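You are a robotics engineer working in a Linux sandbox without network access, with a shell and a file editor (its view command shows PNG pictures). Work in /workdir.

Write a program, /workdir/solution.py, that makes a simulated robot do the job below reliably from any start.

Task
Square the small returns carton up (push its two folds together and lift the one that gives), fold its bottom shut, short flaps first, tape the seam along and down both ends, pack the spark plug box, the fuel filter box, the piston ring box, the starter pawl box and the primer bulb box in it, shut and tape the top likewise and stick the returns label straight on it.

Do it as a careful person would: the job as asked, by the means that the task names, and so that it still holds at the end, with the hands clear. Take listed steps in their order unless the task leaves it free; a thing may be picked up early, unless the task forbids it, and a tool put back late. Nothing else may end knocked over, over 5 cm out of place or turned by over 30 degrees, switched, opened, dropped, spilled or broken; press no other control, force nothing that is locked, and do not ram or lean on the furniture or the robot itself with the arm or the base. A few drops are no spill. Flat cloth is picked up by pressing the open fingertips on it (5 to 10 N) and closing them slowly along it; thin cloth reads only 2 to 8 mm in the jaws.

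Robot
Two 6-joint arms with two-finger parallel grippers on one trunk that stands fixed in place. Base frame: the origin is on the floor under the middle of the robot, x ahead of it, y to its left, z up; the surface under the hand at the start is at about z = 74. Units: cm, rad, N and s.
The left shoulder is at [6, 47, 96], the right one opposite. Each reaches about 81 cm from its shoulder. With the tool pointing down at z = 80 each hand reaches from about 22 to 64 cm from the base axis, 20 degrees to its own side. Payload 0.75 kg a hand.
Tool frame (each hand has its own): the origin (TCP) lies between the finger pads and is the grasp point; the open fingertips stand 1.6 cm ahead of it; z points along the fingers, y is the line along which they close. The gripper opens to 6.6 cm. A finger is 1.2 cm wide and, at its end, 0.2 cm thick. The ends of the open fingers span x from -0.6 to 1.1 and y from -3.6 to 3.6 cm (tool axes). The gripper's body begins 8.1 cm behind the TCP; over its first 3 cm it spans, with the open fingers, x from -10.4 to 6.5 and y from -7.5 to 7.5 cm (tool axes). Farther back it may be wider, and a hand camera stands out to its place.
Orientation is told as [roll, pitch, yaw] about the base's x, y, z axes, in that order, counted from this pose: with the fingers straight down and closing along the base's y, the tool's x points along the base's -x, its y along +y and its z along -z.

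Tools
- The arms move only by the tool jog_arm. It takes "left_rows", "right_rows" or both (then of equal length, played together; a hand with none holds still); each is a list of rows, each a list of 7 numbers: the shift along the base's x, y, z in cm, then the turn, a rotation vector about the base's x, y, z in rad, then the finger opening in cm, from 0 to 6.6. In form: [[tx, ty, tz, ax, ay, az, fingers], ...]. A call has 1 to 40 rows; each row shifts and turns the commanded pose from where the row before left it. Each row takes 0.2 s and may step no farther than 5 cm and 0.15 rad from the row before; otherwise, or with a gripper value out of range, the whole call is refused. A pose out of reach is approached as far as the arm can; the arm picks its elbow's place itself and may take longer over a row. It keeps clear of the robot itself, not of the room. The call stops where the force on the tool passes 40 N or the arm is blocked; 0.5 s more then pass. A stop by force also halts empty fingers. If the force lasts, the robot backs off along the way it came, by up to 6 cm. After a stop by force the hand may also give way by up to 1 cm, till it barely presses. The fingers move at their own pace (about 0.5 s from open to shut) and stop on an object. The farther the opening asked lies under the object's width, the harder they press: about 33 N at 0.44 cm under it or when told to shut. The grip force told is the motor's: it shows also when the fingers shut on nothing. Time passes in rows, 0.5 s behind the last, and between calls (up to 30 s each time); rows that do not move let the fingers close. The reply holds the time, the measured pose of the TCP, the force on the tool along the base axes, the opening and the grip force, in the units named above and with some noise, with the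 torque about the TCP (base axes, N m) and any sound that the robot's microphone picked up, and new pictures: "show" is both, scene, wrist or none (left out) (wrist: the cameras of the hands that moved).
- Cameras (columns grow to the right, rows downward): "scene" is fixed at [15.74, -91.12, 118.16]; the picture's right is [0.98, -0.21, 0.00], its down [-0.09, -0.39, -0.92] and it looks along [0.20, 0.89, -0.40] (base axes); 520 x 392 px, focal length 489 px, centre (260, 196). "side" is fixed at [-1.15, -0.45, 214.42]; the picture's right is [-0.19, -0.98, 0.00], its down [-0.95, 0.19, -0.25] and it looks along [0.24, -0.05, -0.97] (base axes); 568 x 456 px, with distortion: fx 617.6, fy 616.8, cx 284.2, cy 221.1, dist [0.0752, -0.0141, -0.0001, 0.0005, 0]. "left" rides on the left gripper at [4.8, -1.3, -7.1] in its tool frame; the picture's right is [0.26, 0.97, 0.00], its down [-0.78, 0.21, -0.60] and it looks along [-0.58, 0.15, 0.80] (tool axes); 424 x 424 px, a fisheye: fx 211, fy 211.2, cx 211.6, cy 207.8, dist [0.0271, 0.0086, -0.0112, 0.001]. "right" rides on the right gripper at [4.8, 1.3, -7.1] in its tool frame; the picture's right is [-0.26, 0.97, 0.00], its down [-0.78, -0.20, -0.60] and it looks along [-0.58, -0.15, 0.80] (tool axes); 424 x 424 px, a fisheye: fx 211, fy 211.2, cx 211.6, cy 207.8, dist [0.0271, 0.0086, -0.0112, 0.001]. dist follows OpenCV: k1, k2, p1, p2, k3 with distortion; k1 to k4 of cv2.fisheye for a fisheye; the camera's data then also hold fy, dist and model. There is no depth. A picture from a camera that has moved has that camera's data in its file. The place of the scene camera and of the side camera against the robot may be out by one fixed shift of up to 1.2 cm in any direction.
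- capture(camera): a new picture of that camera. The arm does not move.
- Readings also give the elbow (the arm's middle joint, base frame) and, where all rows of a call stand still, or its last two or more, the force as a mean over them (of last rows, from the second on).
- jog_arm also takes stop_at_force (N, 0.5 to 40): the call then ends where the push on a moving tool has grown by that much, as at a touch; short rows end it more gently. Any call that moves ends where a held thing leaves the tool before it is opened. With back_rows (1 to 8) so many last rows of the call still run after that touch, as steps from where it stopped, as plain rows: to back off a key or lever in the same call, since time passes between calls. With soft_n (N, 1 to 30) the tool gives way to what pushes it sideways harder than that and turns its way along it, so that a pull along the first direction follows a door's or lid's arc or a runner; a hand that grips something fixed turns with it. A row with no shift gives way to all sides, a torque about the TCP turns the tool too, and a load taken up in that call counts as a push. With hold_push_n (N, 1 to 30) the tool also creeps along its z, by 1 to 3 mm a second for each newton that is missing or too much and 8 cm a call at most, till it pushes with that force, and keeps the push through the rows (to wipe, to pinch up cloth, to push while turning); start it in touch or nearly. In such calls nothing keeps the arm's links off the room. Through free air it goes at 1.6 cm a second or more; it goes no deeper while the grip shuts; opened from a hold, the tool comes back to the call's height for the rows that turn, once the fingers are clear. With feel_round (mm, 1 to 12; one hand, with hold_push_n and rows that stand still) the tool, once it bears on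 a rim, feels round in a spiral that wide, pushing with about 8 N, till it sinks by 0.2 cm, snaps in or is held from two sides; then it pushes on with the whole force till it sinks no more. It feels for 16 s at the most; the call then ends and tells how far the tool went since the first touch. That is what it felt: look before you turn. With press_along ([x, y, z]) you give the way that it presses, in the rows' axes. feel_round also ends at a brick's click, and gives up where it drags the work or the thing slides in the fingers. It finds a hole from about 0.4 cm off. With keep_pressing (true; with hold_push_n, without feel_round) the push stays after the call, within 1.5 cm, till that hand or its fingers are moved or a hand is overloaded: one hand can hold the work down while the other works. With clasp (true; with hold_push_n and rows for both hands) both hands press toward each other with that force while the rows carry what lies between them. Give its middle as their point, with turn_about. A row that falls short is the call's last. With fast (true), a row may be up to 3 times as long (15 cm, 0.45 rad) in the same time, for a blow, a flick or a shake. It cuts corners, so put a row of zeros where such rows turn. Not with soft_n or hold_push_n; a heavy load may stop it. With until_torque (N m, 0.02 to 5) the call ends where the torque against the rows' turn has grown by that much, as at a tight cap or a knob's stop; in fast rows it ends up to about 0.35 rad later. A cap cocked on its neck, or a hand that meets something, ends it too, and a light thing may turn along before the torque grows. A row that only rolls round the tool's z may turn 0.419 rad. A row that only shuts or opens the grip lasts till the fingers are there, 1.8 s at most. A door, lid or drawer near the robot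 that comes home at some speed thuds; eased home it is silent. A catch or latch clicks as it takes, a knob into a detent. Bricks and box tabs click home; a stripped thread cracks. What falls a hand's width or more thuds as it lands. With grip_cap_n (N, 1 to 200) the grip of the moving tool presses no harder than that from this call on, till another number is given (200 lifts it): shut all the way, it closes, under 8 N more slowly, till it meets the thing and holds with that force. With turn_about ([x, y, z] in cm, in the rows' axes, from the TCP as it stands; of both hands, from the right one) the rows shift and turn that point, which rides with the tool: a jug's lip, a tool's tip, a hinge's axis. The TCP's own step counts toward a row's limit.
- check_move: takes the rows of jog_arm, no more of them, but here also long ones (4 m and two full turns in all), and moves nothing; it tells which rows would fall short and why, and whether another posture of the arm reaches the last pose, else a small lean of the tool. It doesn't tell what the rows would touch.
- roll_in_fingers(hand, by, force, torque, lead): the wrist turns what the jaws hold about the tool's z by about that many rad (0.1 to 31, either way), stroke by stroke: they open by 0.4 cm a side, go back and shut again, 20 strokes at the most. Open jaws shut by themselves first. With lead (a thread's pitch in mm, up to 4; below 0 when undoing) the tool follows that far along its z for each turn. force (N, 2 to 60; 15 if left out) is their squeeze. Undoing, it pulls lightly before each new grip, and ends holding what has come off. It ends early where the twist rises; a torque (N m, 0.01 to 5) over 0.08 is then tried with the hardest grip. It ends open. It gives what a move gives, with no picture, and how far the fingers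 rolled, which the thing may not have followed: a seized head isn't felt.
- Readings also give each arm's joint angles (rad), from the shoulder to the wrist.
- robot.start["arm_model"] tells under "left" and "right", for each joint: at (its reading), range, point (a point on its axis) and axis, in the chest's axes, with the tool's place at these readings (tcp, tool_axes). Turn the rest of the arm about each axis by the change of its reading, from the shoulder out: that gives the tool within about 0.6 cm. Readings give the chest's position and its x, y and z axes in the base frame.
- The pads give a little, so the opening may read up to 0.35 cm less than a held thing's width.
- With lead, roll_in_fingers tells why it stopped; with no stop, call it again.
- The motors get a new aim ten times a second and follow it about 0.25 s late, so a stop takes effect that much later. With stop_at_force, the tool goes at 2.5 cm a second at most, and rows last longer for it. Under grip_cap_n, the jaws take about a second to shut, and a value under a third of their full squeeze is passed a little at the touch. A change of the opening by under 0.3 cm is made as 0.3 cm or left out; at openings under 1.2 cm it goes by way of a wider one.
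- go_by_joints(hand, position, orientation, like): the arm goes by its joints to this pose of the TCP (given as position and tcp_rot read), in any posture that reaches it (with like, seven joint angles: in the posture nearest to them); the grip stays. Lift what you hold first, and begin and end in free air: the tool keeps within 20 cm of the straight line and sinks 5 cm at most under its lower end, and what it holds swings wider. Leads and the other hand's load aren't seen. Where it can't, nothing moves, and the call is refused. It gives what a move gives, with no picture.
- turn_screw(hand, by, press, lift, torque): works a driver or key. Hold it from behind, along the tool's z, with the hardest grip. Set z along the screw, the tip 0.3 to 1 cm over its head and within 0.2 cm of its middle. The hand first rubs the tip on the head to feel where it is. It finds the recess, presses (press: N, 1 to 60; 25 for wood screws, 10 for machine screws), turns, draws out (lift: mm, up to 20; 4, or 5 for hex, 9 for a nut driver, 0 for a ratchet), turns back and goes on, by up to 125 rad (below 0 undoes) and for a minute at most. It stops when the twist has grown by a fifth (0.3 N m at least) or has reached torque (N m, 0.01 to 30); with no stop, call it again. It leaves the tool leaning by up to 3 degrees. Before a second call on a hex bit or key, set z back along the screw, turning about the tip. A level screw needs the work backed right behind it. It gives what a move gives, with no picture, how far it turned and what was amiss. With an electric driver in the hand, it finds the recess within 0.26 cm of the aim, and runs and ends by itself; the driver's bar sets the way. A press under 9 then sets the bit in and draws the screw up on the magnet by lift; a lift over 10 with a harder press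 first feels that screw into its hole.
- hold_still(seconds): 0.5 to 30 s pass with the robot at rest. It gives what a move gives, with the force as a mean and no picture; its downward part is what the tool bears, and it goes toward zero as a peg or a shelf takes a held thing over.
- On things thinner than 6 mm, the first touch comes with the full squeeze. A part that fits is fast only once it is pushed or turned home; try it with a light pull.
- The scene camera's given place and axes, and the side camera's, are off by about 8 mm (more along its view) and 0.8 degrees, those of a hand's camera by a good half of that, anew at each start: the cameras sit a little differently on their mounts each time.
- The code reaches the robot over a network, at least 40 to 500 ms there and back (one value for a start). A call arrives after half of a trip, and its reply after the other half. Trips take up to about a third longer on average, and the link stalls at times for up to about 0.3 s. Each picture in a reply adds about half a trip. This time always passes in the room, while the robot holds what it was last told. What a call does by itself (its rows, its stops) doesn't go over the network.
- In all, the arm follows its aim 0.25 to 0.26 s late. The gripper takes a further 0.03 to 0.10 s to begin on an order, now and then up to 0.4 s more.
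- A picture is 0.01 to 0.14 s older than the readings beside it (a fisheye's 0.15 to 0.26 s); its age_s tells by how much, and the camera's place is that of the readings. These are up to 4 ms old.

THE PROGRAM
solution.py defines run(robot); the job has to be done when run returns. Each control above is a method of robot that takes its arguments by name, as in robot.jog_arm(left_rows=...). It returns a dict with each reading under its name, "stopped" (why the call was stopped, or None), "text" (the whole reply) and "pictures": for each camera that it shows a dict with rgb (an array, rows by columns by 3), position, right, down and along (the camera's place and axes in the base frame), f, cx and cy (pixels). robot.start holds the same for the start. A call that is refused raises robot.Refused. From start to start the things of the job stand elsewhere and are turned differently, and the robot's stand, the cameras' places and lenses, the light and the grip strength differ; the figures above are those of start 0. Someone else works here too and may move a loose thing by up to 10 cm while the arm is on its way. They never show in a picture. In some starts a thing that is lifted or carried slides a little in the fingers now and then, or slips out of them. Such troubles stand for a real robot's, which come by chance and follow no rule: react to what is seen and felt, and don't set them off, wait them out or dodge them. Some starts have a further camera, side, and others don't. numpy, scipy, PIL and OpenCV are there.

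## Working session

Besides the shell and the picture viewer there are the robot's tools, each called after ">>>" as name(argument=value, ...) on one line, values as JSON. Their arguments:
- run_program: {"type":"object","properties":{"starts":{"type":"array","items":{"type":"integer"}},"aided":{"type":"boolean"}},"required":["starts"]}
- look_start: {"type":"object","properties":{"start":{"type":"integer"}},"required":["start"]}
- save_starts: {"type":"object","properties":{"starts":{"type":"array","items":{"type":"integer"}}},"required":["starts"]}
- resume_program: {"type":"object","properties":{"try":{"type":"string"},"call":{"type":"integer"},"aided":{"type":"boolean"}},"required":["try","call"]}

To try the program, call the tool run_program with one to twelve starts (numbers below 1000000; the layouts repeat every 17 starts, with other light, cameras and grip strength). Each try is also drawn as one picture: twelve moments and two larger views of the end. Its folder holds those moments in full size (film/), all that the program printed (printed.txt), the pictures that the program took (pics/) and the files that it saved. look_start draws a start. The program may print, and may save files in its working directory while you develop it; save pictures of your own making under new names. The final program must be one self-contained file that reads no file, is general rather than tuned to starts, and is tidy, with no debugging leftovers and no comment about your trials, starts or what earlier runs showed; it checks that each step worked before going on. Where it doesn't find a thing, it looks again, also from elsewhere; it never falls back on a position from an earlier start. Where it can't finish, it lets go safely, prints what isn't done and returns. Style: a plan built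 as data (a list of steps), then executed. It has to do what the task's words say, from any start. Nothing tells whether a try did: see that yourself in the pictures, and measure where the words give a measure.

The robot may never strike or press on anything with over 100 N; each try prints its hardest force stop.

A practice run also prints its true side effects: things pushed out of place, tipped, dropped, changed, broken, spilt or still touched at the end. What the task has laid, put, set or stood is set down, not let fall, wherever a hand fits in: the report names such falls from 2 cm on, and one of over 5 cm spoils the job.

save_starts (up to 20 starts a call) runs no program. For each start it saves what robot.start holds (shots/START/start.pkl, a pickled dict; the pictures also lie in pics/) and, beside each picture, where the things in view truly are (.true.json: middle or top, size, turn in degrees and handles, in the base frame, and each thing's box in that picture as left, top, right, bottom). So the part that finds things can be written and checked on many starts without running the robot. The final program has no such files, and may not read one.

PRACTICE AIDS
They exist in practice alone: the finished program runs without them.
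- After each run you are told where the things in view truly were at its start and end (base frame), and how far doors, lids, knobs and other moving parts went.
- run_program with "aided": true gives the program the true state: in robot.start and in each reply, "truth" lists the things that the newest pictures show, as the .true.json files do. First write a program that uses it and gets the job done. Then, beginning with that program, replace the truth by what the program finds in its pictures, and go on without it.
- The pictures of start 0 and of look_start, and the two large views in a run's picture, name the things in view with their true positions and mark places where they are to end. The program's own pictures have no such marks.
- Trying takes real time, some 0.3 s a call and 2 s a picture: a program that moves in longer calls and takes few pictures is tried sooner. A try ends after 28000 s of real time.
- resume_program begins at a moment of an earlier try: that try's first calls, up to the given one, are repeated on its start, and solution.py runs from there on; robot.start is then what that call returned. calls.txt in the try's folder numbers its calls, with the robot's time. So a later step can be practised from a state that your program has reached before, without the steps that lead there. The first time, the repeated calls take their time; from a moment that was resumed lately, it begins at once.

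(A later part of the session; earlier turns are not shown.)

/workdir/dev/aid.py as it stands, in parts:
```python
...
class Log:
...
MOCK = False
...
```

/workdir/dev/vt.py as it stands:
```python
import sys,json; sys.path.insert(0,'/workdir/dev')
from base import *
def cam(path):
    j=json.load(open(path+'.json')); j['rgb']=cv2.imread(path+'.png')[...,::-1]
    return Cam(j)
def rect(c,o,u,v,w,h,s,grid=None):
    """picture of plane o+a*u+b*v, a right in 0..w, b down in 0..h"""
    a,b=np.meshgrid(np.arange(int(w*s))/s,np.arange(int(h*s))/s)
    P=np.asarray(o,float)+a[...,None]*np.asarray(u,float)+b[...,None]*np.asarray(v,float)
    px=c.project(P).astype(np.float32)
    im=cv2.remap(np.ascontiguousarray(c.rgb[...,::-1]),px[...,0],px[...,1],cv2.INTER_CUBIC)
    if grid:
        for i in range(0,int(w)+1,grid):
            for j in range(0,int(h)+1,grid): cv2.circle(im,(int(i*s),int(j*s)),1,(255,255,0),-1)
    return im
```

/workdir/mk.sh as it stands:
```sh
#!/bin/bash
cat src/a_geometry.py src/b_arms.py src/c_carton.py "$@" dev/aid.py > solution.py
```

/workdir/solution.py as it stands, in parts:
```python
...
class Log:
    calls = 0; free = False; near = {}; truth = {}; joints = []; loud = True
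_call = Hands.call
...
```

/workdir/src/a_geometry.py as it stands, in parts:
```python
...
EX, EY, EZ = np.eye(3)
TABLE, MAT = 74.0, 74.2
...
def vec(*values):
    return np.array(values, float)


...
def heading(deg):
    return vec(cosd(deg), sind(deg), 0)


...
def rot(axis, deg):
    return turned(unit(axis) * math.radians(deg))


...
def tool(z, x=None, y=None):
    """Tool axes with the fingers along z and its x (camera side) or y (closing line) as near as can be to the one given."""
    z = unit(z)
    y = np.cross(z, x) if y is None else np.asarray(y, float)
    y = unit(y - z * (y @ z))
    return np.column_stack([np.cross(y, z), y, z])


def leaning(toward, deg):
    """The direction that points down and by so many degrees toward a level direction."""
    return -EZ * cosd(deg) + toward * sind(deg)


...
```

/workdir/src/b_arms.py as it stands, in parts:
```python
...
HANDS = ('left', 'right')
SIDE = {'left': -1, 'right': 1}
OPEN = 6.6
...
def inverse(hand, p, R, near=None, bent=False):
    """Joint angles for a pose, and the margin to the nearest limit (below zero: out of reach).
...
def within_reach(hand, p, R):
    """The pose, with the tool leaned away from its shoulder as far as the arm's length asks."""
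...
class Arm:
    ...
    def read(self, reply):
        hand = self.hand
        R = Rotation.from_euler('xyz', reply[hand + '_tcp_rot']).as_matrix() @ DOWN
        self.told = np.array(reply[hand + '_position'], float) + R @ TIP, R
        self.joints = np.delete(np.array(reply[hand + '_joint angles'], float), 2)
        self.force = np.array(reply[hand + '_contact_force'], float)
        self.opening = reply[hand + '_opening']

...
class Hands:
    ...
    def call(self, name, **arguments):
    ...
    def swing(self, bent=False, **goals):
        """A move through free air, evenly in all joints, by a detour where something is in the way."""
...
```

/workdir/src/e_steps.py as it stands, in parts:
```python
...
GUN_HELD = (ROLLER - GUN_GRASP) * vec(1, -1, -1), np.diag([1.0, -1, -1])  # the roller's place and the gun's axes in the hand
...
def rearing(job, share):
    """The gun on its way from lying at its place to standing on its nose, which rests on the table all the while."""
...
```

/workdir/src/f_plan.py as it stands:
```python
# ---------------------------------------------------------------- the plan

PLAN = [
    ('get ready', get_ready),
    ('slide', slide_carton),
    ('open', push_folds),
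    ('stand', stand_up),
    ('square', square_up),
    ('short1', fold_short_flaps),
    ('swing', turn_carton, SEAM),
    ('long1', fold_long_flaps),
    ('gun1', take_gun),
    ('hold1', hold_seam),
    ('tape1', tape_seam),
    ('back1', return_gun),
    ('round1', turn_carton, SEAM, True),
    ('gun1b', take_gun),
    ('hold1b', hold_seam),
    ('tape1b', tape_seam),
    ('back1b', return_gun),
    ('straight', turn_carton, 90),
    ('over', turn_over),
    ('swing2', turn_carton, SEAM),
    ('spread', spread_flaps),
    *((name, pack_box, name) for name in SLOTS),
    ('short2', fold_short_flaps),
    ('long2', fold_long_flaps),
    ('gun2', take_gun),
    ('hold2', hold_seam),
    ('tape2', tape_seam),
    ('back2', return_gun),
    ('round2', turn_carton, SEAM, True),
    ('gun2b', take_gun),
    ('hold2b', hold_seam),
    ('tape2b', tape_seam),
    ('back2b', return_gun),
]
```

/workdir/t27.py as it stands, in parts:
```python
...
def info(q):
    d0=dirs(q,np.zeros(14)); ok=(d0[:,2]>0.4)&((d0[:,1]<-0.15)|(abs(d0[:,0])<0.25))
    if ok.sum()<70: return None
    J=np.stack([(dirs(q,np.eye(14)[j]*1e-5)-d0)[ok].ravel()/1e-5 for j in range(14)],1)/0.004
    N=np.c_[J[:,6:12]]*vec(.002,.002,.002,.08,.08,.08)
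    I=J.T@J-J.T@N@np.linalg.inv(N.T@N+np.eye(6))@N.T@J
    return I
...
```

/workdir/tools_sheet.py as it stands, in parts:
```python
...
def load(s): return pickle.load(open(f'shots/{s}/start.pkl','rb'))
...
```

View /workdir/start0/pics/000_scene.png

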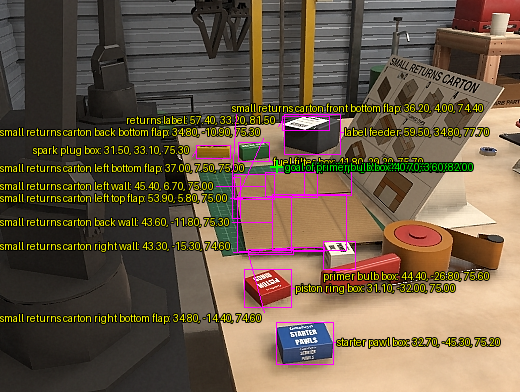

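```bash
cd /workdir && cat t9.py t27.py mont.py; python - <<'E'
import json
for t in json.load(open('shots/0/pics/000_side.true.json')) if isinstance(json.load(open('shots/0/pics/000_side.true.json')),list) else json.load(open('shots/0/pics/000_side.true.json'))['things']: print(t)
E
cat shots/0/pics/000_left.json; ls runs/050_start0/pics | head -30
```

```text
import sys,re,pickle; sys.path.insert(0,'dev')
from vt import *
exec(open('dev/motion0.py').read())
from scipy.optimize import least_squares
np.set_printoptions(linewidth=200,suppress=True)
out=pickle.load(open('view/fit8.pkl','rb'))
Q=[eval(l[2:]) for l in open('runs/008_start0/printed.txt') if l.startswith('Q ')]
D=[]
for hi,h in enumerate(HANDS):
    fs=[f for f in out if f.endswith(h)]
    D+=[(hi,np.array(Q[i][hi]),cam(f),*out[f]) for i,f in enumerate(fs) if out[f][4]<0.3]
def model(hi,q,c,X):
    h=HANDS[hi]; x=X[12*hi:]
    p,R=fk(h,q); p2,R2=fk(h,q+np.radians(x[:6]))
    cp=p2+R2@(R.T@(c.p-p)+x[9:12]); cR=R2@Rot.from_rotvec(np.radians(x[6:9])).as_matrix()@R.T
    return np.r_[rotvec(cR),cp-c.p+X[24:27]]
for zs in (1e-3,1):
    pr=np.array(([1.5,.7,.7,4,4,4]+[.4]*3+[.4]*3)*2+[3,3,zs])
    def res(x):
        r=[]
        for hi,q,c,m,C,*_ in D:
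            L=np.linalg.cholesky(np.linalg.inv(C*0.3+np.diag(vec(.001,.001,.001,.03,.03,.03)**2)))
            r+=list(L.T@(model(hi,q,c,x)-m))
        return np.r_[r,x/pr]
    r=least_squares(res,np.zeros(27),loss='soft_l1'); x=r.x; sd=np.sqrt(np.diag(np.linalg.inv(r.jac.T@r.jac)))
    print(r.cost); print(x[:12].round(2),x[12:24].round(2),x[24:].round(2),sep='\n'); print(sd.round(2))
    if zs<1: X=x
ims=[]
import copy
for k in (0,4,8,14,15,19):
    hi,q,c,*_=D[k]; m=model(hi,q,c,X); m[3:]-=X[24:]
    d=copy.copy(c); d.R=Rot.from_rotvec(m[:3]).as_matrix()@c.R; d.p=c.p+m[3:]
    im=rect(d,vec(60,22,75.4),-EY,-EX,50,34,12)
    a,n=hdir(-5.7),hdir(84.3); C=vec(44.33,-4.3,0)
    def px(u,v): P=C+u*a+v*n; return int((22-P[1])*12),int((60-P[0])*12)
    for u,v in ((12.55,3.5),(-12.55,3.5),(5.05,3.5),(-5.05,3.5),(12.55,-18.5),(-12.55,-18.5),(12.2,18.5),(-12.2,18.5),(5.05,-18.5),(-5.05,-18.5)): cv2.circle(im,px(u,v),2,(0,0,255),-1)
    ims.append(im)
cv2.imwrite('view/a.png',np.vstack([np.hstack(ims[i:i+3]) for i in (0,3)]))
exec(open('src/a_geometry.py').read()+open('src/b_arms.py').read())
np.set_printoptions(precision=2,suppress=True,linewidth=200)
import itertools
h='right'; T=vec(42,0,74.2)
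CAM=vec(4.8,1.3,-7.1)-TIP; CR=np.column_stack([(-0.26,0.97,0),(-0.78,-0.2,-0.6),(-0.58,-0.15,0.8)])
X,Y=np.meshgrid(np.arange(-16,16.1,2),np.arange(-21,21.1,2)); ring=(abs(X)>11)|(abs(Y)>16)
G=np.stack([X[ring]+42,Y[ring]+2,np.full(ring.sum(),74.2)],1)
def pose(hd,lean,spin,dist):
    z=leaning(heading(hd),lean); return T-dist*z, rot(z,spin)@tool(z,x=-EZ-0.01*heading(hd))
def dirs(q,x):
    p,R=forward(h,q+x[:6]); cp=p+R@(CAM+x[9:12]); cR=R@turned(x[6:9])@CR
    d=(G+vec(x[12],x[13],0)-cp)@cR; return d/np.linalg.norm(d,axis=1,keepdims=True)
def info(q):
    d0=dirs(q,np.zeros(14)); ok=(d0[:,2]>0.4)&((d0[:,1]<-0.15)|(abs(d0[:,0])<0.25))
    if ok.sum()<70: return None
    J=np.stack([(dirs(q,np.eye(14)[j]*1e-5)-d0)[ok].ravel()/1e-5 for j in range(14)],1)/0.004
    N=np.c_[J[:,6:12]]*vec(.002,.002,.002,.08,.08,.08)
    I=J.T@J-J.T@N@np.linalg.inv(N.T@N+np.eye(6))@N.T@J
    return I
C=[]
for hd,lean,spin,dist,bent in itertools.product(range(20,141,15),(10,25,40,55),range(-180,180,30),(26,34),(False,True)):
    p,R=pose(hd,lean,spin,dist); q,m=inverse(h,p,R,bent=bent)
    if m<0.2 or abs(q[4])<0.35 or weight_moments(h,q,EMPTY)[1]>10.5: continue
    pts=p+hand_points(6.6)@R.T
    if pts[:,2].min()<89 or pts[:,1].max()>-3 or pts[:,0].max()>56: continue
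    I=info(q)
    if I is not None: C.append(((hd,lean,spin,dist,bent),q,I))
print(len(C))
W=[(vec(40,-18,75),tool(leaning(EY,35),x=-EY),False),(vec(40,-9,82),tool(leaning(EY,55),x=-EZ),False),(vec(32,-35,75),tool(leaning(EX,24),x=-EX),False),(vec(42,2,78),tool(leaning(heading(32),24),x=-heading(32)),False),
   (vec(40,-8,86),tool(EY,x=-EX),False),(vec(48,-32,75),tool(-EZ,x=heading(10)),True),(vec(47,-6,106),tool(heading(32),x=-EZ),True),(vec(34,-4,87),tool(leaning(heading(58),80),x=heading(148)),True)]
Js=[]
for p,R,b in W:
    q,m=inverse(h,p,R,bent=b); p0=forward(h,q)[0]
    Js.append(np.c_[np.stack([(forward(h,q+np.eye(6)[j]*1e-5)[0]-p0)/1e-5 for j in range(6)],1),np.zeros((3,6)),-np.eye(3)[:,:2]])
P=np.diag(1/np.r_[np.radians([1.5,.5,.7,4,4,4,.4,.4,.4]),.5,.5,.5,5,5]**2)
def err(I):
    S=np.linalg.inv(I); return np.array([np.sqrt(np.trace(J@S@J.T)) for J in Js])
for n in (5,6,8):
    sel=[]
    for it in range(n*3):
        if len(sel)==n: sel.pop(0)
        I=P+sum(C[i][2] for i in sel)
        sel.append(min((i for i in range(len(C)) if i not in sel),key=lambda i:(err(I+C[i][2])**2).sum()))
    I=P+sum(C[i][2] for i in sel); print(n,err(I),np.degrees(np.sqrt(np.diag(np.linalg.inv(I)))[:9]),np.sqrt(np.diag(np.linalg.inv(I)))[9:])
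    for i in sorted(sel,key=lambda i:(C[i][0][4],C[i][1][5])): print('  ',C[i][0],C[i][1])
import sys,cv2,numpy as np,glob,os
# usage: mont.py run scale cols item...   item = name[:x0,y0,x1,y1]; name like 006_scene or glob; -> view/a.png
run,sc,cols=sys.argv[1],float(sys.argv[2]),int(sys.argv[3])
d=glob.glob(f'/workdir/runs/{int(run):03d}_*')[0]
ims=[]
for it in sys.argv[4:]:
    crop=None;sl=None
    if ':' in it: it,c=it.split(':'); crop=list(map(int,c.split(',')))
    if '@' in it: it,sl=it.split('@')
    fs=sorted(glob.glob(it+'.png' if it.startswith('/') else f'{d}/{it}.png' if '/' in it else f'{d}/pics/{it}.png'))
    if sl: fs=eval('fs['+sl.replace('~',':')+']'); fs=[fs] if isinstance(fs,str) else fs
    if not fs: print('missing',it)
    for f in fs:
        im=cv2.imread(f)
        if crop: im=im[crop[1]:crop[3],crop[0]:crop[2]]
        im=cv2.resize(im,None,fx=sc,fy=sc,interpolation=cv2.INTER_CUBIC if sc>1 else cv2.INTER_AREA)
        cv2.putText(im,f.split('/')[-1][:-4],(3,14),0,0.5,(0,255,255),1)
        ims.append(im)
H=max(i.shape[0] for i in ims);W=max(i.shape[1] for i in ims)
rows=(len(ims)+cols-1)//cols
M=np.zeros((H*rows,W*min(cols,len(ims)),3),np.uint8)
for k,i in enumerate(ims): M[k//cols*H:k//cols*H+i.shape[0],k%cols*W:k%cols*W+i.shape[1]]=i
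cv2.imwrite('/workdir/view/a.png',M); print(M.shape)
{'name': 'spark plug box', 'centre': [31.5, 33.1, 75.3], 'size': [8.8, 2.6, 2.6], 'yaw': 164.0, 'tilt': 0, 'foot_top_z': [74.0, 76.6], 'box': [106, 243, 126, 285]}
{'name': 'small returns carton inside', 'top': [40.7, 3.6, 82.0], 'size': [20.8, 13.8], 'yaw': -96.0}
{'name': 'fuel filter box', 'centre': [41.8, 29.2, 75.7], 'size': [7.5, 3.8, 3.4], 'yaw': -172.0, 'tilt': 0, 'foot_top_z': [74.0, 77.4], 'box': [115, 199, 140, 236]}
{'name': 'piston ring box', 'centre': [31.1, -32.0, 75.0], 'size': [5.2, 5.2, 2.0], 'yaw': -162.0, 'tilt': 0, 'foot_top_z': [74.0, 76.0]}
{'name': 'starter pawl box', 'centre': [32.7, -45.3, 75.2], 'size': [6.4, 4.2, 2.4], 'yaw': -3.0, 'tilt': 0, 'foot_top_z': [74.0, 76.4], 'box': [437, 176, 464, 207]}
{'name': 'primer bulb box', 'centre': [44.4, -26.8, 75.6], 'size': [4.2, 4.0, 3.2], 'yaw': -94.0, 'tilt': 0, 'foot_top_z': [74.0, 77.2], 'box': [350, 149, 373, 171]}
{'name': 'returns label', 'centre': [57.4, 33.2, 81.5], 'size': [7.6, 11.4, 0.0], 'yaw': -53.0, 'tilt': 0, 'foot_top_z': [81.4, 81.6], 'box': [62, 121, 119, 157]}
{'name': 'small returns carton left bottom flap', 'centre': [37.0, 7.5, 75.0], 'handles': [[33.8, 5.4, 75.1]], 'moves': 'turns', 'axis': [-0.1, -0.99, 0.03], 'pivot': [40.8, 7.1, 75.0], 'now': 0.0, 'shut_open': [90.0, 0.0], 'box': [192, 200, 256, 238]}
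{'name': 'small returns carton back bottom flap', 'centre': [34.8, -10.9, 75.3], 'handles': [[31.5, -14.1, 75.3]], 'moves': 'turns', 'axis': [-0.1, -1.0, 0.0], 'pivot': [38.6, -11.3, 75.3], 'now': 0.0, 'shut_open': [90.0, 0.0], 'box': [256, 199, 339, 233]}
{'name': 'small returns carton left wall', 'centre': [45.4, 6.7, 75.0], 'moves': 'turns', 'axis': [-1.0, 0.1, 0.0], 'pivot': [44.7, -0.8, 75.1], 'now': 2.0, 'shut_open': [90.0, 0.0], 'box': [188, 162, 255, 208]}
{'name': 'small returns carton right bottom flap', 'centre': [34.8, -14.4, 74.6], 'handles': [[32.1, -11.7, 74.6]], 'moves': 'turns', 'axis': [0.1, 0.99, -0.03], 'pivot': [38.6, -14.8, 74.6], 'now': -0.0, 'shut_open': [90.0, 0.0]}
{'name': 'small returns carton front bottom flap', 'centre': [36.2, 4.0, 74.4], 'handles': [[33.6, 7.9, 74.4]], 'moves': 'turns', 'axis': [0.1, 1.0, 0.0], 'pivot': [40.0, 3.7, 74.4], 'now': 0.0, 'shut_open': [90.0, 0.0], 'box': [194, 202, 287, 241]}
{'name': 'small returns carton back wall', 'centre': [43.6, -11.8, 75.3], 'moves': 'turns', 'axis': [-1.0, 0.1, 0.0], 'pivot': [42.5, -22.7, 75.1], 'now': 178.0, 'shut_open': [90.0, 0.0], 'box': [250, 150, 347, 202]}
{'name': 'small returns carton right wall', 'centre': [43.3, -15.3, 74.6], 'moves': 'turns', 'axis': [-1.0, 0.1, 0.0], 'pivot': [44.0, -7.8, 74.5], 'now': 2.0, 'shut_open': [90.0, 0.0]}
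{'name': 'small returns carton left top flap', 'centre': [53.9, 5.8, 75.0], 'handles': [[56.8, 5.5, 75.0]], 'moves': 'turns', 'axis': [0.1, 0.99, -0.03], 'pivot': [50.1, 6.2, 75.0], 'now': 0.0, 'shut_open': [90.0, 0.0], 'box': [187, 132, 250, 169]}
{'name': 'label feeder', 'centre': [59.5, 34.8, 77.7], 'size': [12.0, 11.8, 7.5], 'yaw': -53.0, 'tilt': 0, 'foot_top_z': [74.0, 81.5], 'box': [48, 108, 126, 166]}
{"position": [31.42, 19.62, 111.39], "right": [-0.2543, 0.9671, 0.0086], "down": [0.7806, 0.2001, 0.5921], "along": [0.5709, 0.1573, -0.8058], "f": 211.0, "cx": 211.6, "cy": 207.8, "fy": 211.2, "dist": [0.0271, 0.0086, -0.0112, 0.001], "model": "fisheye", "age_s": 0.205}329_left.json
329_left.png
330_right.json
330_right.png
331_scene.json
331_scene.png
332_side.json
332_side.png
334_scene.json
334_scene.png
335_side.json
335_side.png
356_left.json
356_left.png
357_right.json
357_right.png
358_scene.json
358_scene.png
359_side.json
359_side.png
361_scene.json
361_scene.png
362_side.json
362_side.png
384_left.json
384_left.png
385_right.json
385_right.png
386_scene.json
386_scene.png
```

```bash
cd /workdir && ls runs/049_start0/pics/*left.png runs/049_start0/pics/*right.png | wc -l; python mont.py 49 0.6 6 '*_left' '*_right' ; grep -c CARTON runs/049_start0/printed.txt
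```

```text
34
(1524, 1524, 3)
15
```

View /workdir/view/a.png

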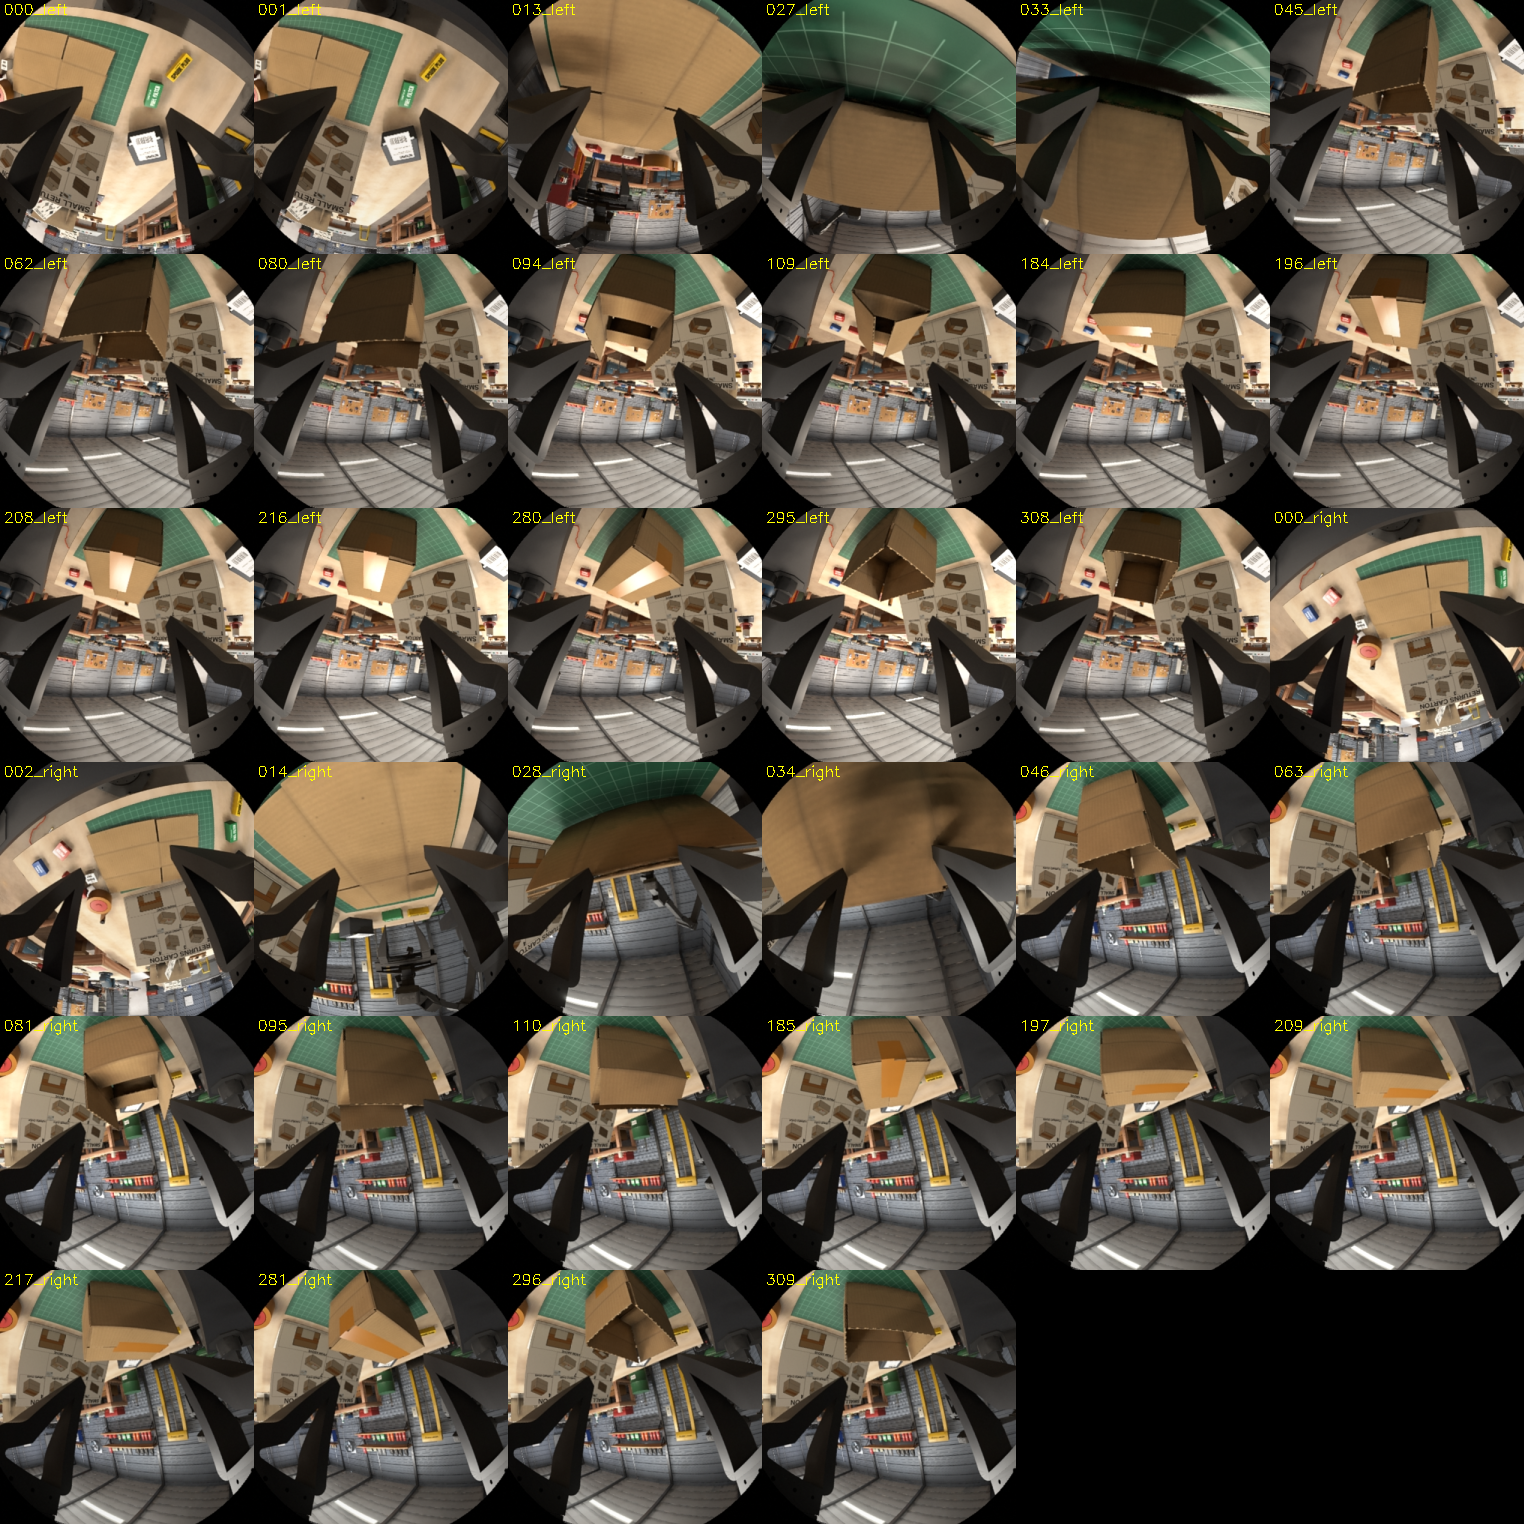

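```bash
cd /workdir && python - <<'E'
import cv2,numpy as np
a=cv2.imread('shots/0/pics/000_side.png'); b=cv2.imread('shots/0/pics/000_scene.png')
b=cv2.copyMakeBorder(b,0,a.shape[0]-b.shape[0],0,0,0)
m=np.hstack([a,b]); m=(255*(m/255.)**0.6).astype(np.uint8)
cv2.imwrite('view/a.png',m)
E
python - <<'E'
import pickle
for s in range(17):
    d=pickle.load(open(f'/workdir/shots/{s}/start.pkl','rb'))
    print(s,d['left_position'],d['right_position'],d['chest position'] if 'chest position' in d else [k for k in d if 'chest' in k], list(d['pictures']))
E
```

```text
0 [36.25, 20.92, 104.24] [27.58, -8.84, 107.67] [0.01, 0.01, 95.99] ['scene', 'right', 'left', 'side']
1 [39.17, 22.6, 97.61] [34.11, -9.44, 98.4] [-0.0, 0.01, 95.98] ['scene', 'right', 'left', 'side']
2 [30.97, 17.33, 105.59] [34.12, -9.35, 98.16] [-0.0, -0.0, 96.0] ['scene', 'right', 'left', 'side']
3 [42.42, 34.04, 97.96] [27.64, -8.75, 106.6] [0.01, -0.01, 96.0] ['scene', 'right', 'left', 'side']
4 [39.61, 22.68, 103.37] [28.76, -3.62, 107.68] [-0.0, -0.0, 96.01] ['scene', 'right', 'left', 'side']
5 [36.97, 19.66, 103.01] [26.88, -10.76, 106.27] [0.0, -0.01, 96.01] ['scene', 'right', 'left', 'side']
6 [39.8, 22.66, 97.28] [34.46, -8.05, 100.12] [-0.0, -0.01, 96.02] ['scene', 'right', 'left', 'side']
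7 [32.18, 14.86, 106.67] [33.95, -9.92, 98.45] [0.0, -0.0, 95.99] ['scene', 'right', 'left', 'side']
8 [37.33, 27.13, 107.25] [34.64, -7.38, 101.17] [-0.02, -0.0, 95.99] ['scene', 'right', 'left', 'side']
9 [38.31, 16.67, 97.17] [34.3, -8.43, 97.75] [0.01, 0.01, 96.01] ['scene', 'right', 'left', 'side']
10 [38.28, 26.02, 101.66] [28.13, -6.94, 95.03] [-0.0, 0.0, 96.0] ['scene', 'right', 'left', 'side']
11 [32.41, 14.24, 106.03] [27.63, -8.7, 106.07] [-0.02, 0.0, 95.99] ['scene', 'right', 'left', 'side']
12 [37.03, 19.47, 100.8] [34.24, -9.0, 99.82] [-0.02, -0.0, 95.99] ['scene', 'right', 'left', 'side']
13 [32.46, 14.28, 102.31] [33.18, -12.15, 102.55] [0.01, 0.0, 96.01] ['scene', 'right', 'left', 'side']
14 [43.21, 29.71, 101.64] [34.81, -6.61, 102.16] [-0.01, -0.0, 96.0] ['scene', 'right', 'left', 'side']
15 [35.51, 22.16, 101.66] [28.01, -7.46, 106.31] [-0.01, -0.02, 96.0] ['scene', 'right', 'left', 'side']
16 [33.59, 24.91, 103.3] [35.09, -4.54, 98.9] [-0.0, 0.01, 96.0] ['scene', 'right', 'left', 'side']
```

View /workdir/view/a.png

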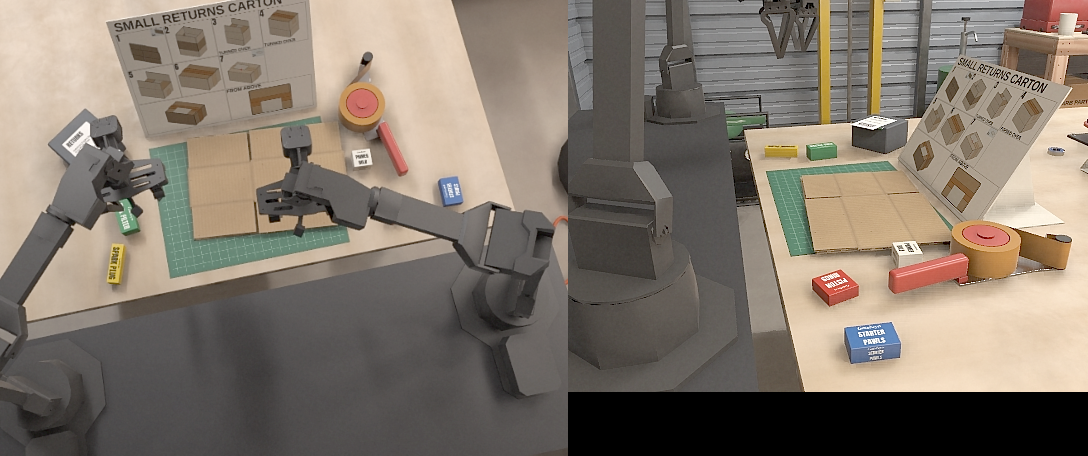

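```bash
cd /workdir && sed -e 's/pts\[:,1\].max()>-3 or/pts[:,1].max()>-5 or pts[:,0].min()<4 or/' -e 's/for n in (5,6,8)/for n in (5,6)/' -e 's/<89 or/<90 or/' t27.py > t28.py && python - <<'E'
import re
s=open('/workdir/t28.py').read()
s=s.replace("def err(I)","""for p,z in ((vec(36,-35,100),leaning(EY,8)),(vec(50,-33,97),leaning(EX,8))):
    q,m=inverse(h,p,tool(z,x=-EX)); I=info(q); print(q,m,I is not None)
    if I is not None: P=P+I*0.3
def err(I)""")
open('/workdir/t28.py','w').write(s)
E
python t28.py
```

```text
377
[ 0.29 -0.13  1.87  0.14  1.36  0.26] 0.8192842963825833 True
[ 0.33  0.28  1.45 -0.05  1.28  0.34] 0.9012427037652881 True
5 [0.09 0.09 0.09 0.1  0.1  0.09 0.1  0.1 ] [0.08 0.12 0.13 0.06 0.05 0.41 0.06 0.06 0.4 ] [0.04 0.05 0.07 0.07 0.09]
   (110, 25, -60, 26, False) [ 0.58  0.56  1.04  0.43  1.45 -2.42]
   (95, 55, 30, 34, False) [ 0.04  0.32  1.83  1.02  1.28 -1.56]
   (35, 40, 0, 26, False) [ 1.21 -0.01  2.11 -0.75  0.56  1.15]
   (95, 55, -150, 34, True) [ 0.04  0.31  1.85 -2.12 -1.28 -1.57]
   (35, 40, -180, 26, True) [ 1.22 -0.01  2.13  2.37 -0.56  1.18]
6 [0.08 0.08 0.08 0.09 0.09 0.09 0.09 0.09] [0.08 0.11 0.12 0.06 0.05 0.41 0.06 0.06 0.4 ] [0.04 0.05 0.06 0.07 0.08]
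   (110, 25, -60, 26, False) [ 0.58  0.56  1.04  0.43  1.45 -2.42]
   (95, 55, 30, 34, False) [ 0.04  0.32  1.83  1.02  1.28 -1.56]
   (35, 40, 0, 26, False) [ 1.21 -0.01  2.11 -0.75  0.56  1.15]
   (95, 55, -150, 34, True) [ 0.04  0.31  1.85 -2.12 -1.28 -1.57]
   (35, 40, 90, 26, True) [ 1.21 -0.02  2.13  2.39 -0.55 -0.42]
   (35, 40, -120, 26, True) [ 1.22 -0.01  2.12  2.38 -0.56  2.22]
```

```bash
cd /workdir && cat > dev/cap.py <<'E'
def aimed(hand, azimuth_, lean, spin, distance):
    s = SIDE[hand]; z = leaning(heading(s * azimuth_), lean)
    return vec(42, 0, MAT) - distance * z, rot(z, s * spin) @ tool(z, x=-EZ), OPEN
def over(hand, x, y, z, toward):
    m = vec(1, SIDE[hand], 1)
    return vec(x, y, z) * m, tool(leaning(toward * m, 8), x=-EX), OPEN
SHOTS = []
def shoot(job, tag, *hands):
    for h in hands or HANDS:
        r = job.hands.call('capture', camera=h)
        SHOTS.append(dict(tag=tag, hand=h, picture=r['pictures'][h], joints={k: job.hands[k].joints for k in HANDS}, told={k: job.hands[k].told for k in HANDS}, opening={k: job.hands[k].opening for k in HANDS}, truth=r.get('truth')))
def tour(job):
    H = job.hands; job.eyes.mat = vec(38, 2, MAT)
    for *a, bent in ((35, 40, 0, 26, False), (95, 55, 30, 34, False), (95, 55, -150, 34, True), (35, 40, -120, 26, True), (35, 40, 90, 26, True), (110, 25, -60, 26, False)):
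        H.swing(bent=bent, **{h: aimed(h, *a) for h in HANDS}); shoot(job, 'tour')
    for a in ((36, -35, 100, EY), (50, -33, 97, EX)):
        H.swing(**{h: over(h, *a) for h in HANDS}); shoot(job, 'survey')
def things(job):
    H = job.hands
    T = dict(Log.truth)
    if MOCK: T = {t['name']: t for t in pickle.load(open('/workdir/shots/0/boxes.pkl', 'rb'))}
    for names in (('primer bulb box', 'fuel filter box'), ('piston ring box', 'spark plug box'), ('starter pawl box', 'returns label')):
        goals = {}
        for name in names:
            if name not in T: print('no', name); continue
            t = T[name]; p = np.array(t['centre'], float); hand = 'left' if p[1] > 0 else 'right'
            if 'label' in name:
                way = heading(t['yaw'] + 90); z = leaning(way, 15)
                goals[hand] = *within_reach(hand, p - 3 * way - 10 * z, tool(z, x=-way)), OPEN; continue
            opts = []
            for way in (heading(t['yaw']), -heading(t['yaw'])):
                R = tool(leaning(way, 24), x=-way); at = p - 11 * R[:, 2]; q, m = inverse(hand, at, R)
                opts.append((min(m, q[4] - 0.15), at, R))
            goals[hand] = *within_reach(hand, *max(opts, key=lambda o: o[0])[1:]), OPEN
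        H.swing(**goals); shoot(job, 'near', *goals)
    if not MOCK and 'red tape gun' in T and 'returns label' in T:
        t = T['red tape gun']; job.gun_home, job.held, job.gun_tilt = (np.array(t['centre'], float), rot(EZ, t['yaw'])), GUN_HELD, 8
        at, R = rearing(job, 0)
        t = T['returns label']; way = heading(t['yaw'] + 90); end = np.array(t['centre']) - 5.7 * way
        S = tool(leaning(way, 65), x=np.cross(way, EZ))
        H.swing(right=(at - 14 * R[:, 2], R), left=(end - 7 * S[:, 2] + 3 * EZ, S), bent=True); shoot(job, 'bent')
def save(job):
    if not MOCK: pickle.dump((SHOTS, Log.truth), open('shots.pkl', 'wb'))
def guarded(f):
    def g(job):
        try: f(job)
        except Failed as e: print('FAILED', f.__name__, e)
    return g
PLAN = [('tour', guarded(tour)), ('things', guarded(things)), ('save', save)]
E
./mk.sh dev/truth_eyes.py src/e_steps.py src/f_plan.py dev/cap.py && python mock.py - v 2>&1 | cut -c1-170 | tail -40; grep -n "gun" runs/049_start0/printed.txt | head -3
```

```text
#1 l[28.3  9.6 94.1] e[-0.  0. -0.] r0 lag1.4 F[0 0 0] o6.60 r[28.3 -9.6 94.1] e[-0. -0. -0.] r0 lag1.4 F[0 0 0] o6.60  
#4 l[44.4 27.7 93.7] e[-0. -0.  0.] r0 lag0.7 F[0 0 0] o6.60 r[ 44.4 -27.7  93.7] e[-0.  0.  0.] r0 lag0.7 F[0 0 0] o6.60  
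#7 l[61.4 46.3 91. ] e[ 0. -0.  0.] r0 lag0.5 F[0 0 0] o6.60 r[ 61.4 -46.3  91. ] e[0. 0. 0.] r0 lag0.5 F[0 0 0] o6.60  
#8 l[65.3 41.7 97.6] e[ 3.9 -4.6  6.6] r38 lag8.6 F[0 0 0] o6.60  
#9 r[ 65.3 -41.7  97.6] e[3.9 4.6 6.6] r38 lag8.6 F[0 0 0] o6.60  
#10 l[44.4 27.7 93.7] e[-0.  0.  0.] r0 lag0.3 F[0 0 0] o6.60 r[ 44.4 -27.7  93.7] e[-0. -0.  0.] r0 lag0.3 F[0 0 0] o6.60  
#13 l[ 49.4  16.  108.6] e[ 0.  -0.  -0.1] r0 lag1.8 F[0 0 0] o6.60 r[ 49.4 -16.  108.6] e[ 0.   0.  -0.1] r0 lag1.8 F[0 0 0] o6.60  
#14 l[28.3  9.6 94.1] e[-0. -0. -0.] r0 lag1.3 F[0 0 0] o6.60 r[28.3 -9.6 94.1] e[-0.  0. -0.] r0 lag1.3 F[0 0 0] o6.60  
#17 l[28.3  9.6 94.1] e[0. 0. 0.] r0 lag1.3 F[0 0 0] o6.60 r[28.3 -9.6 94.1] e[ 0. -0.  0.] r0 lag1.3 F[0 0 0] o6.60  
#20 l[ 54.3  15.9 122.7] e[-0.  0.  0.] r0 lag1.1 F[0 0 0] o6.60 r[ 42.   -5.1 130.6] e[ 0. -0. -0.] r0 lag1.1 F[0 0 0] o6.60  
#21 l[ 60.7  21.4 128.8] e[6.3 5.5 6.2] r30 lag9.7 F[0 0 0] o6.60  
#22 r[ 42.4  -6.7 140.1] e[ 0.4 -1.6  9.5] r29 lag8.6 F[0 0 0] o6.60  
#23 l[ 63.4  21.9 128.7] e[-0.  0.  0.] r0 lag1.2 F[0 0 0] o6.60 r[ 42.2  -6.2 141.4] e[-0. -0.  0.] r0 lag1.0 F[0 0 0] o6.60  
#24 l[ 61.3  13.5 125.3] e[-2.1 -8.4 -3.3] r29 lag9.6 F[0 0 0] o6.60  
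#25 r[ 41.9  -2.2 136.1] e[-0.3  3.9 -5.2] r29 lag7.5 F[0 0 0] o6.60  
#26 l[45.8 10.3 97.8] e[-0.  0. -0.] r0 lag0.6 F[0 0 0] o6.60 r[ 45.8 -10.3  97.8] e[ 0. -0. -0.] r0 lag0.5 F[0 0 0] o6.60  
   detour 16 -6.0 -> 3.4 1.0s
#29 l[ 36.  35. 100.] e[ 0.  0. -0.] r0 lag0.9 F[0 0 0] o6.60 r[ 36. -35. 100.] e[ 0. -0. -0.] r0 lag0.9 F[0 0 0] o6.60  
#32 l[50. 33. 97.] e[0. 0. 0.] r0 lag0.9 F[0 0 0] o6.60 r[ 50. -33.  97.] e[ 0. -0.  0.] r0 lag0.9 F[0 0 0] o6.60  
== tour pitch1.4
#35 l[37.4 28.6 85.7] e[-0.  0. -0.] r0 lag1.2 F[0 0 0] o6.60 r[ 44.1 -31.3  85.6] e[-0.  0. -0.] r0 lag0.4 F[0 0 0] o6.60  
#38 l[27.2 34.3 85.4] e[ 0. -0.  0.] r0 lag0.5 F[0 0 0] o6.60 r[ 26.8 -33.4  85.1] e[0. 0. 0.] r0 lag0.6 F[0 0 0] o6.60  
#41 l[52.9 29.8 91.2] e[-0.  0.  0.] r0 lag0.9 F[0 0 0] o6.60 r[ 28.2 -45.1  85.2] e[-0.  0.  0.] r0 lag0.3 F[0 0 0] o6.60  
== things 
== save 
82:== gun1: call 112 t250
150:   no gun in truth
164:== gun1b: call 207 t414
```

```bash
cd /workdir && python - <<'E'
s=open('dev/cap.py').read()
s=s.replace("((35, 40, 0, 26, False), (95, 55, 30, 34, False), (95, 55, -150, 34, True), (35, 40, -120, 26, True), (35, 40, 90, 26, True), (110, 25, -60, 26, False))","((35, 40, 0, 26, False), (110, 25, -60, 26, False), (95, 55, 30, 34, False), (95, 55, -150, 34, True), (35, 40, -120, 26, True), (35, 40, 90, 26, True))")
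open('dev/cap.py','w').write(s)
E
./mk.sh dev/truth_eyes.py src/e_steps.py src/f_plan.py dev/cap.py && python mock.py - v 2>&1 | cut -c1-170 | head -24; sed -i 's/loud = True/loud = False/' solution.py
```

```text
#1 l[28.3  9.6 94.1] e[-0.  0. -0.] r0 lag1.4 F[0 0 0] o6.60 r[28.3 -9.6 94.1] e[-0. -0. -0.] r0 lag1.4 F[0 0 0] o6.60  
#4 l[45.8 10.3 97.8] e[-0. -0.  0.] r0 lag1.0 F[0 0 0] o6.60 r[ 45.8 -10.3  97.8] e[-0.  0.  0.] r0 lag1.0 F[0 0 0] o6.60  
#7 l[44.4 27.7 93.7] e[ 0.  0. -0.] r0 lag1.6 F[0 0 0] o6.60 r[ 44.4 -27.7  93.7] e[ 0. -0. -0.] r0 lag1.6 F[0 0 0] o6.60  
#10 l[61.4 46.3 91. ] e[ 0. -0.  0.] r0 lag2.3 F[0 0 0] o6.60 r[ 61.4 -46.3  91. ] e[0. 0. 0.] r0 lag2.3 F[0 0 0] o6.60  
#11 l[65.2 41.7 99.5] e[ 3.8 -4.6  8.6] r39 lag8.6 F[0 0 0] o6.60  
#12 r[ 65.2 -41.7  99.5] e[3.8 4.6 8.6] r39 lag8.6 F[0 0 0] o6.60  
#13 l[44.5 27.7 95. ] e[ 0.  -0.   1.2] r2 lag0.3 F[0 0 0] o6.60 r[ 44.5 -27.7  95. ] e[0.  0.  1.2] r2 lag0.3 F[0 0 0] o6.60  
#16 l[ 49.6  15.8 107. ] e[ 0.2 -0.3 -1.6] r2 lag1.8 F[0 0 0] o6.60 r[ 49.6 -15.8 107. ] e[ 0.2  0.3 -1.6] r2 lag1.8 F[0 0 0] o6.60  
#17 l[28.3  9.6 92.8] e[-0.   0.1 -1.3] r2 lag1.4 F[0 0 0] o6.60 r[28.3 -9.6 92.8] e[-0.  -0.1 -1.3] r2 lag1.4 F[0 0 0] o6.60  
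#20 l[28.3  9.6 94.1] e[0. 0. 0.] r0 lag1.3 F[0 0 0] o6.60 r[28.3 -9.6 94.1] e[ 0. -0.  0.] r0 lag1.3 F[0 0 0] o6.60  
#23 l[ 34.9   5.8 102.3] e[ 0. -0.  0.] r0 lag2.2 F[0 0 0] o6.60 r[ 35.   -5.8 102.3] e[0. 0. 0.] r0 lag2.2 F[0 0 0] o6.60  
#24 l[ 36.5   5.6 108.3] e[ 1.5 -0.2  6. ] r17 lag4.0 F[0 0 0] o6.60  
#25 r[ 36.5  -5.6 108.3] e[1.5 0.2 6. ] r17 lag4.0 F[0 0 0] o6.60  
#26 l[ 36.  35. 100.] e[-0.  0. -0.] r0 lag1.3 F[0 0 0] o6.60 r[ 36. -35. 100.] e[ 0.  0. -0.] r0 lag1.3 F[0 0 0] o6.60  
#29 l[50. 33. 97.] e[0. 0. 0.] r0 lag0.9 F[0 0 0] o6.60 r[ 50. -33.  97.] e[ 0. -0.  0.] r0 lag0.9 F[0 0 0] o6.60  
== tour pitch1.5
#32 l[37.4 28.6 85.7] e[-0.  0. -0.] r0 lag1.2 F[0 0 0] o6.60 r[ 44.1 -31.3  85.6] e[-0.  0. -0.] r0 lag0.4 F[0 0 0] o6.60  
#35 l[27.2 34.3 85.4] e[ 0. -0.  0.] r0 lag0.5 F[0 0 0] o6.60 r[ 26.8 -33.4  85.1] e[0. 0. 0.] r0 lag0.6 F[0 0 0] o6.60  
#38 l[52.9 29.8 91.2] e[-0.  0.  0.] r0 lag0.9 F[0 0 0] o6.60 r[ 28.2 -45.1  85.2] e[-0.  0.  0.] r0 lag0.3 F[0 0 0] o6.60  
== things 
== save 
```

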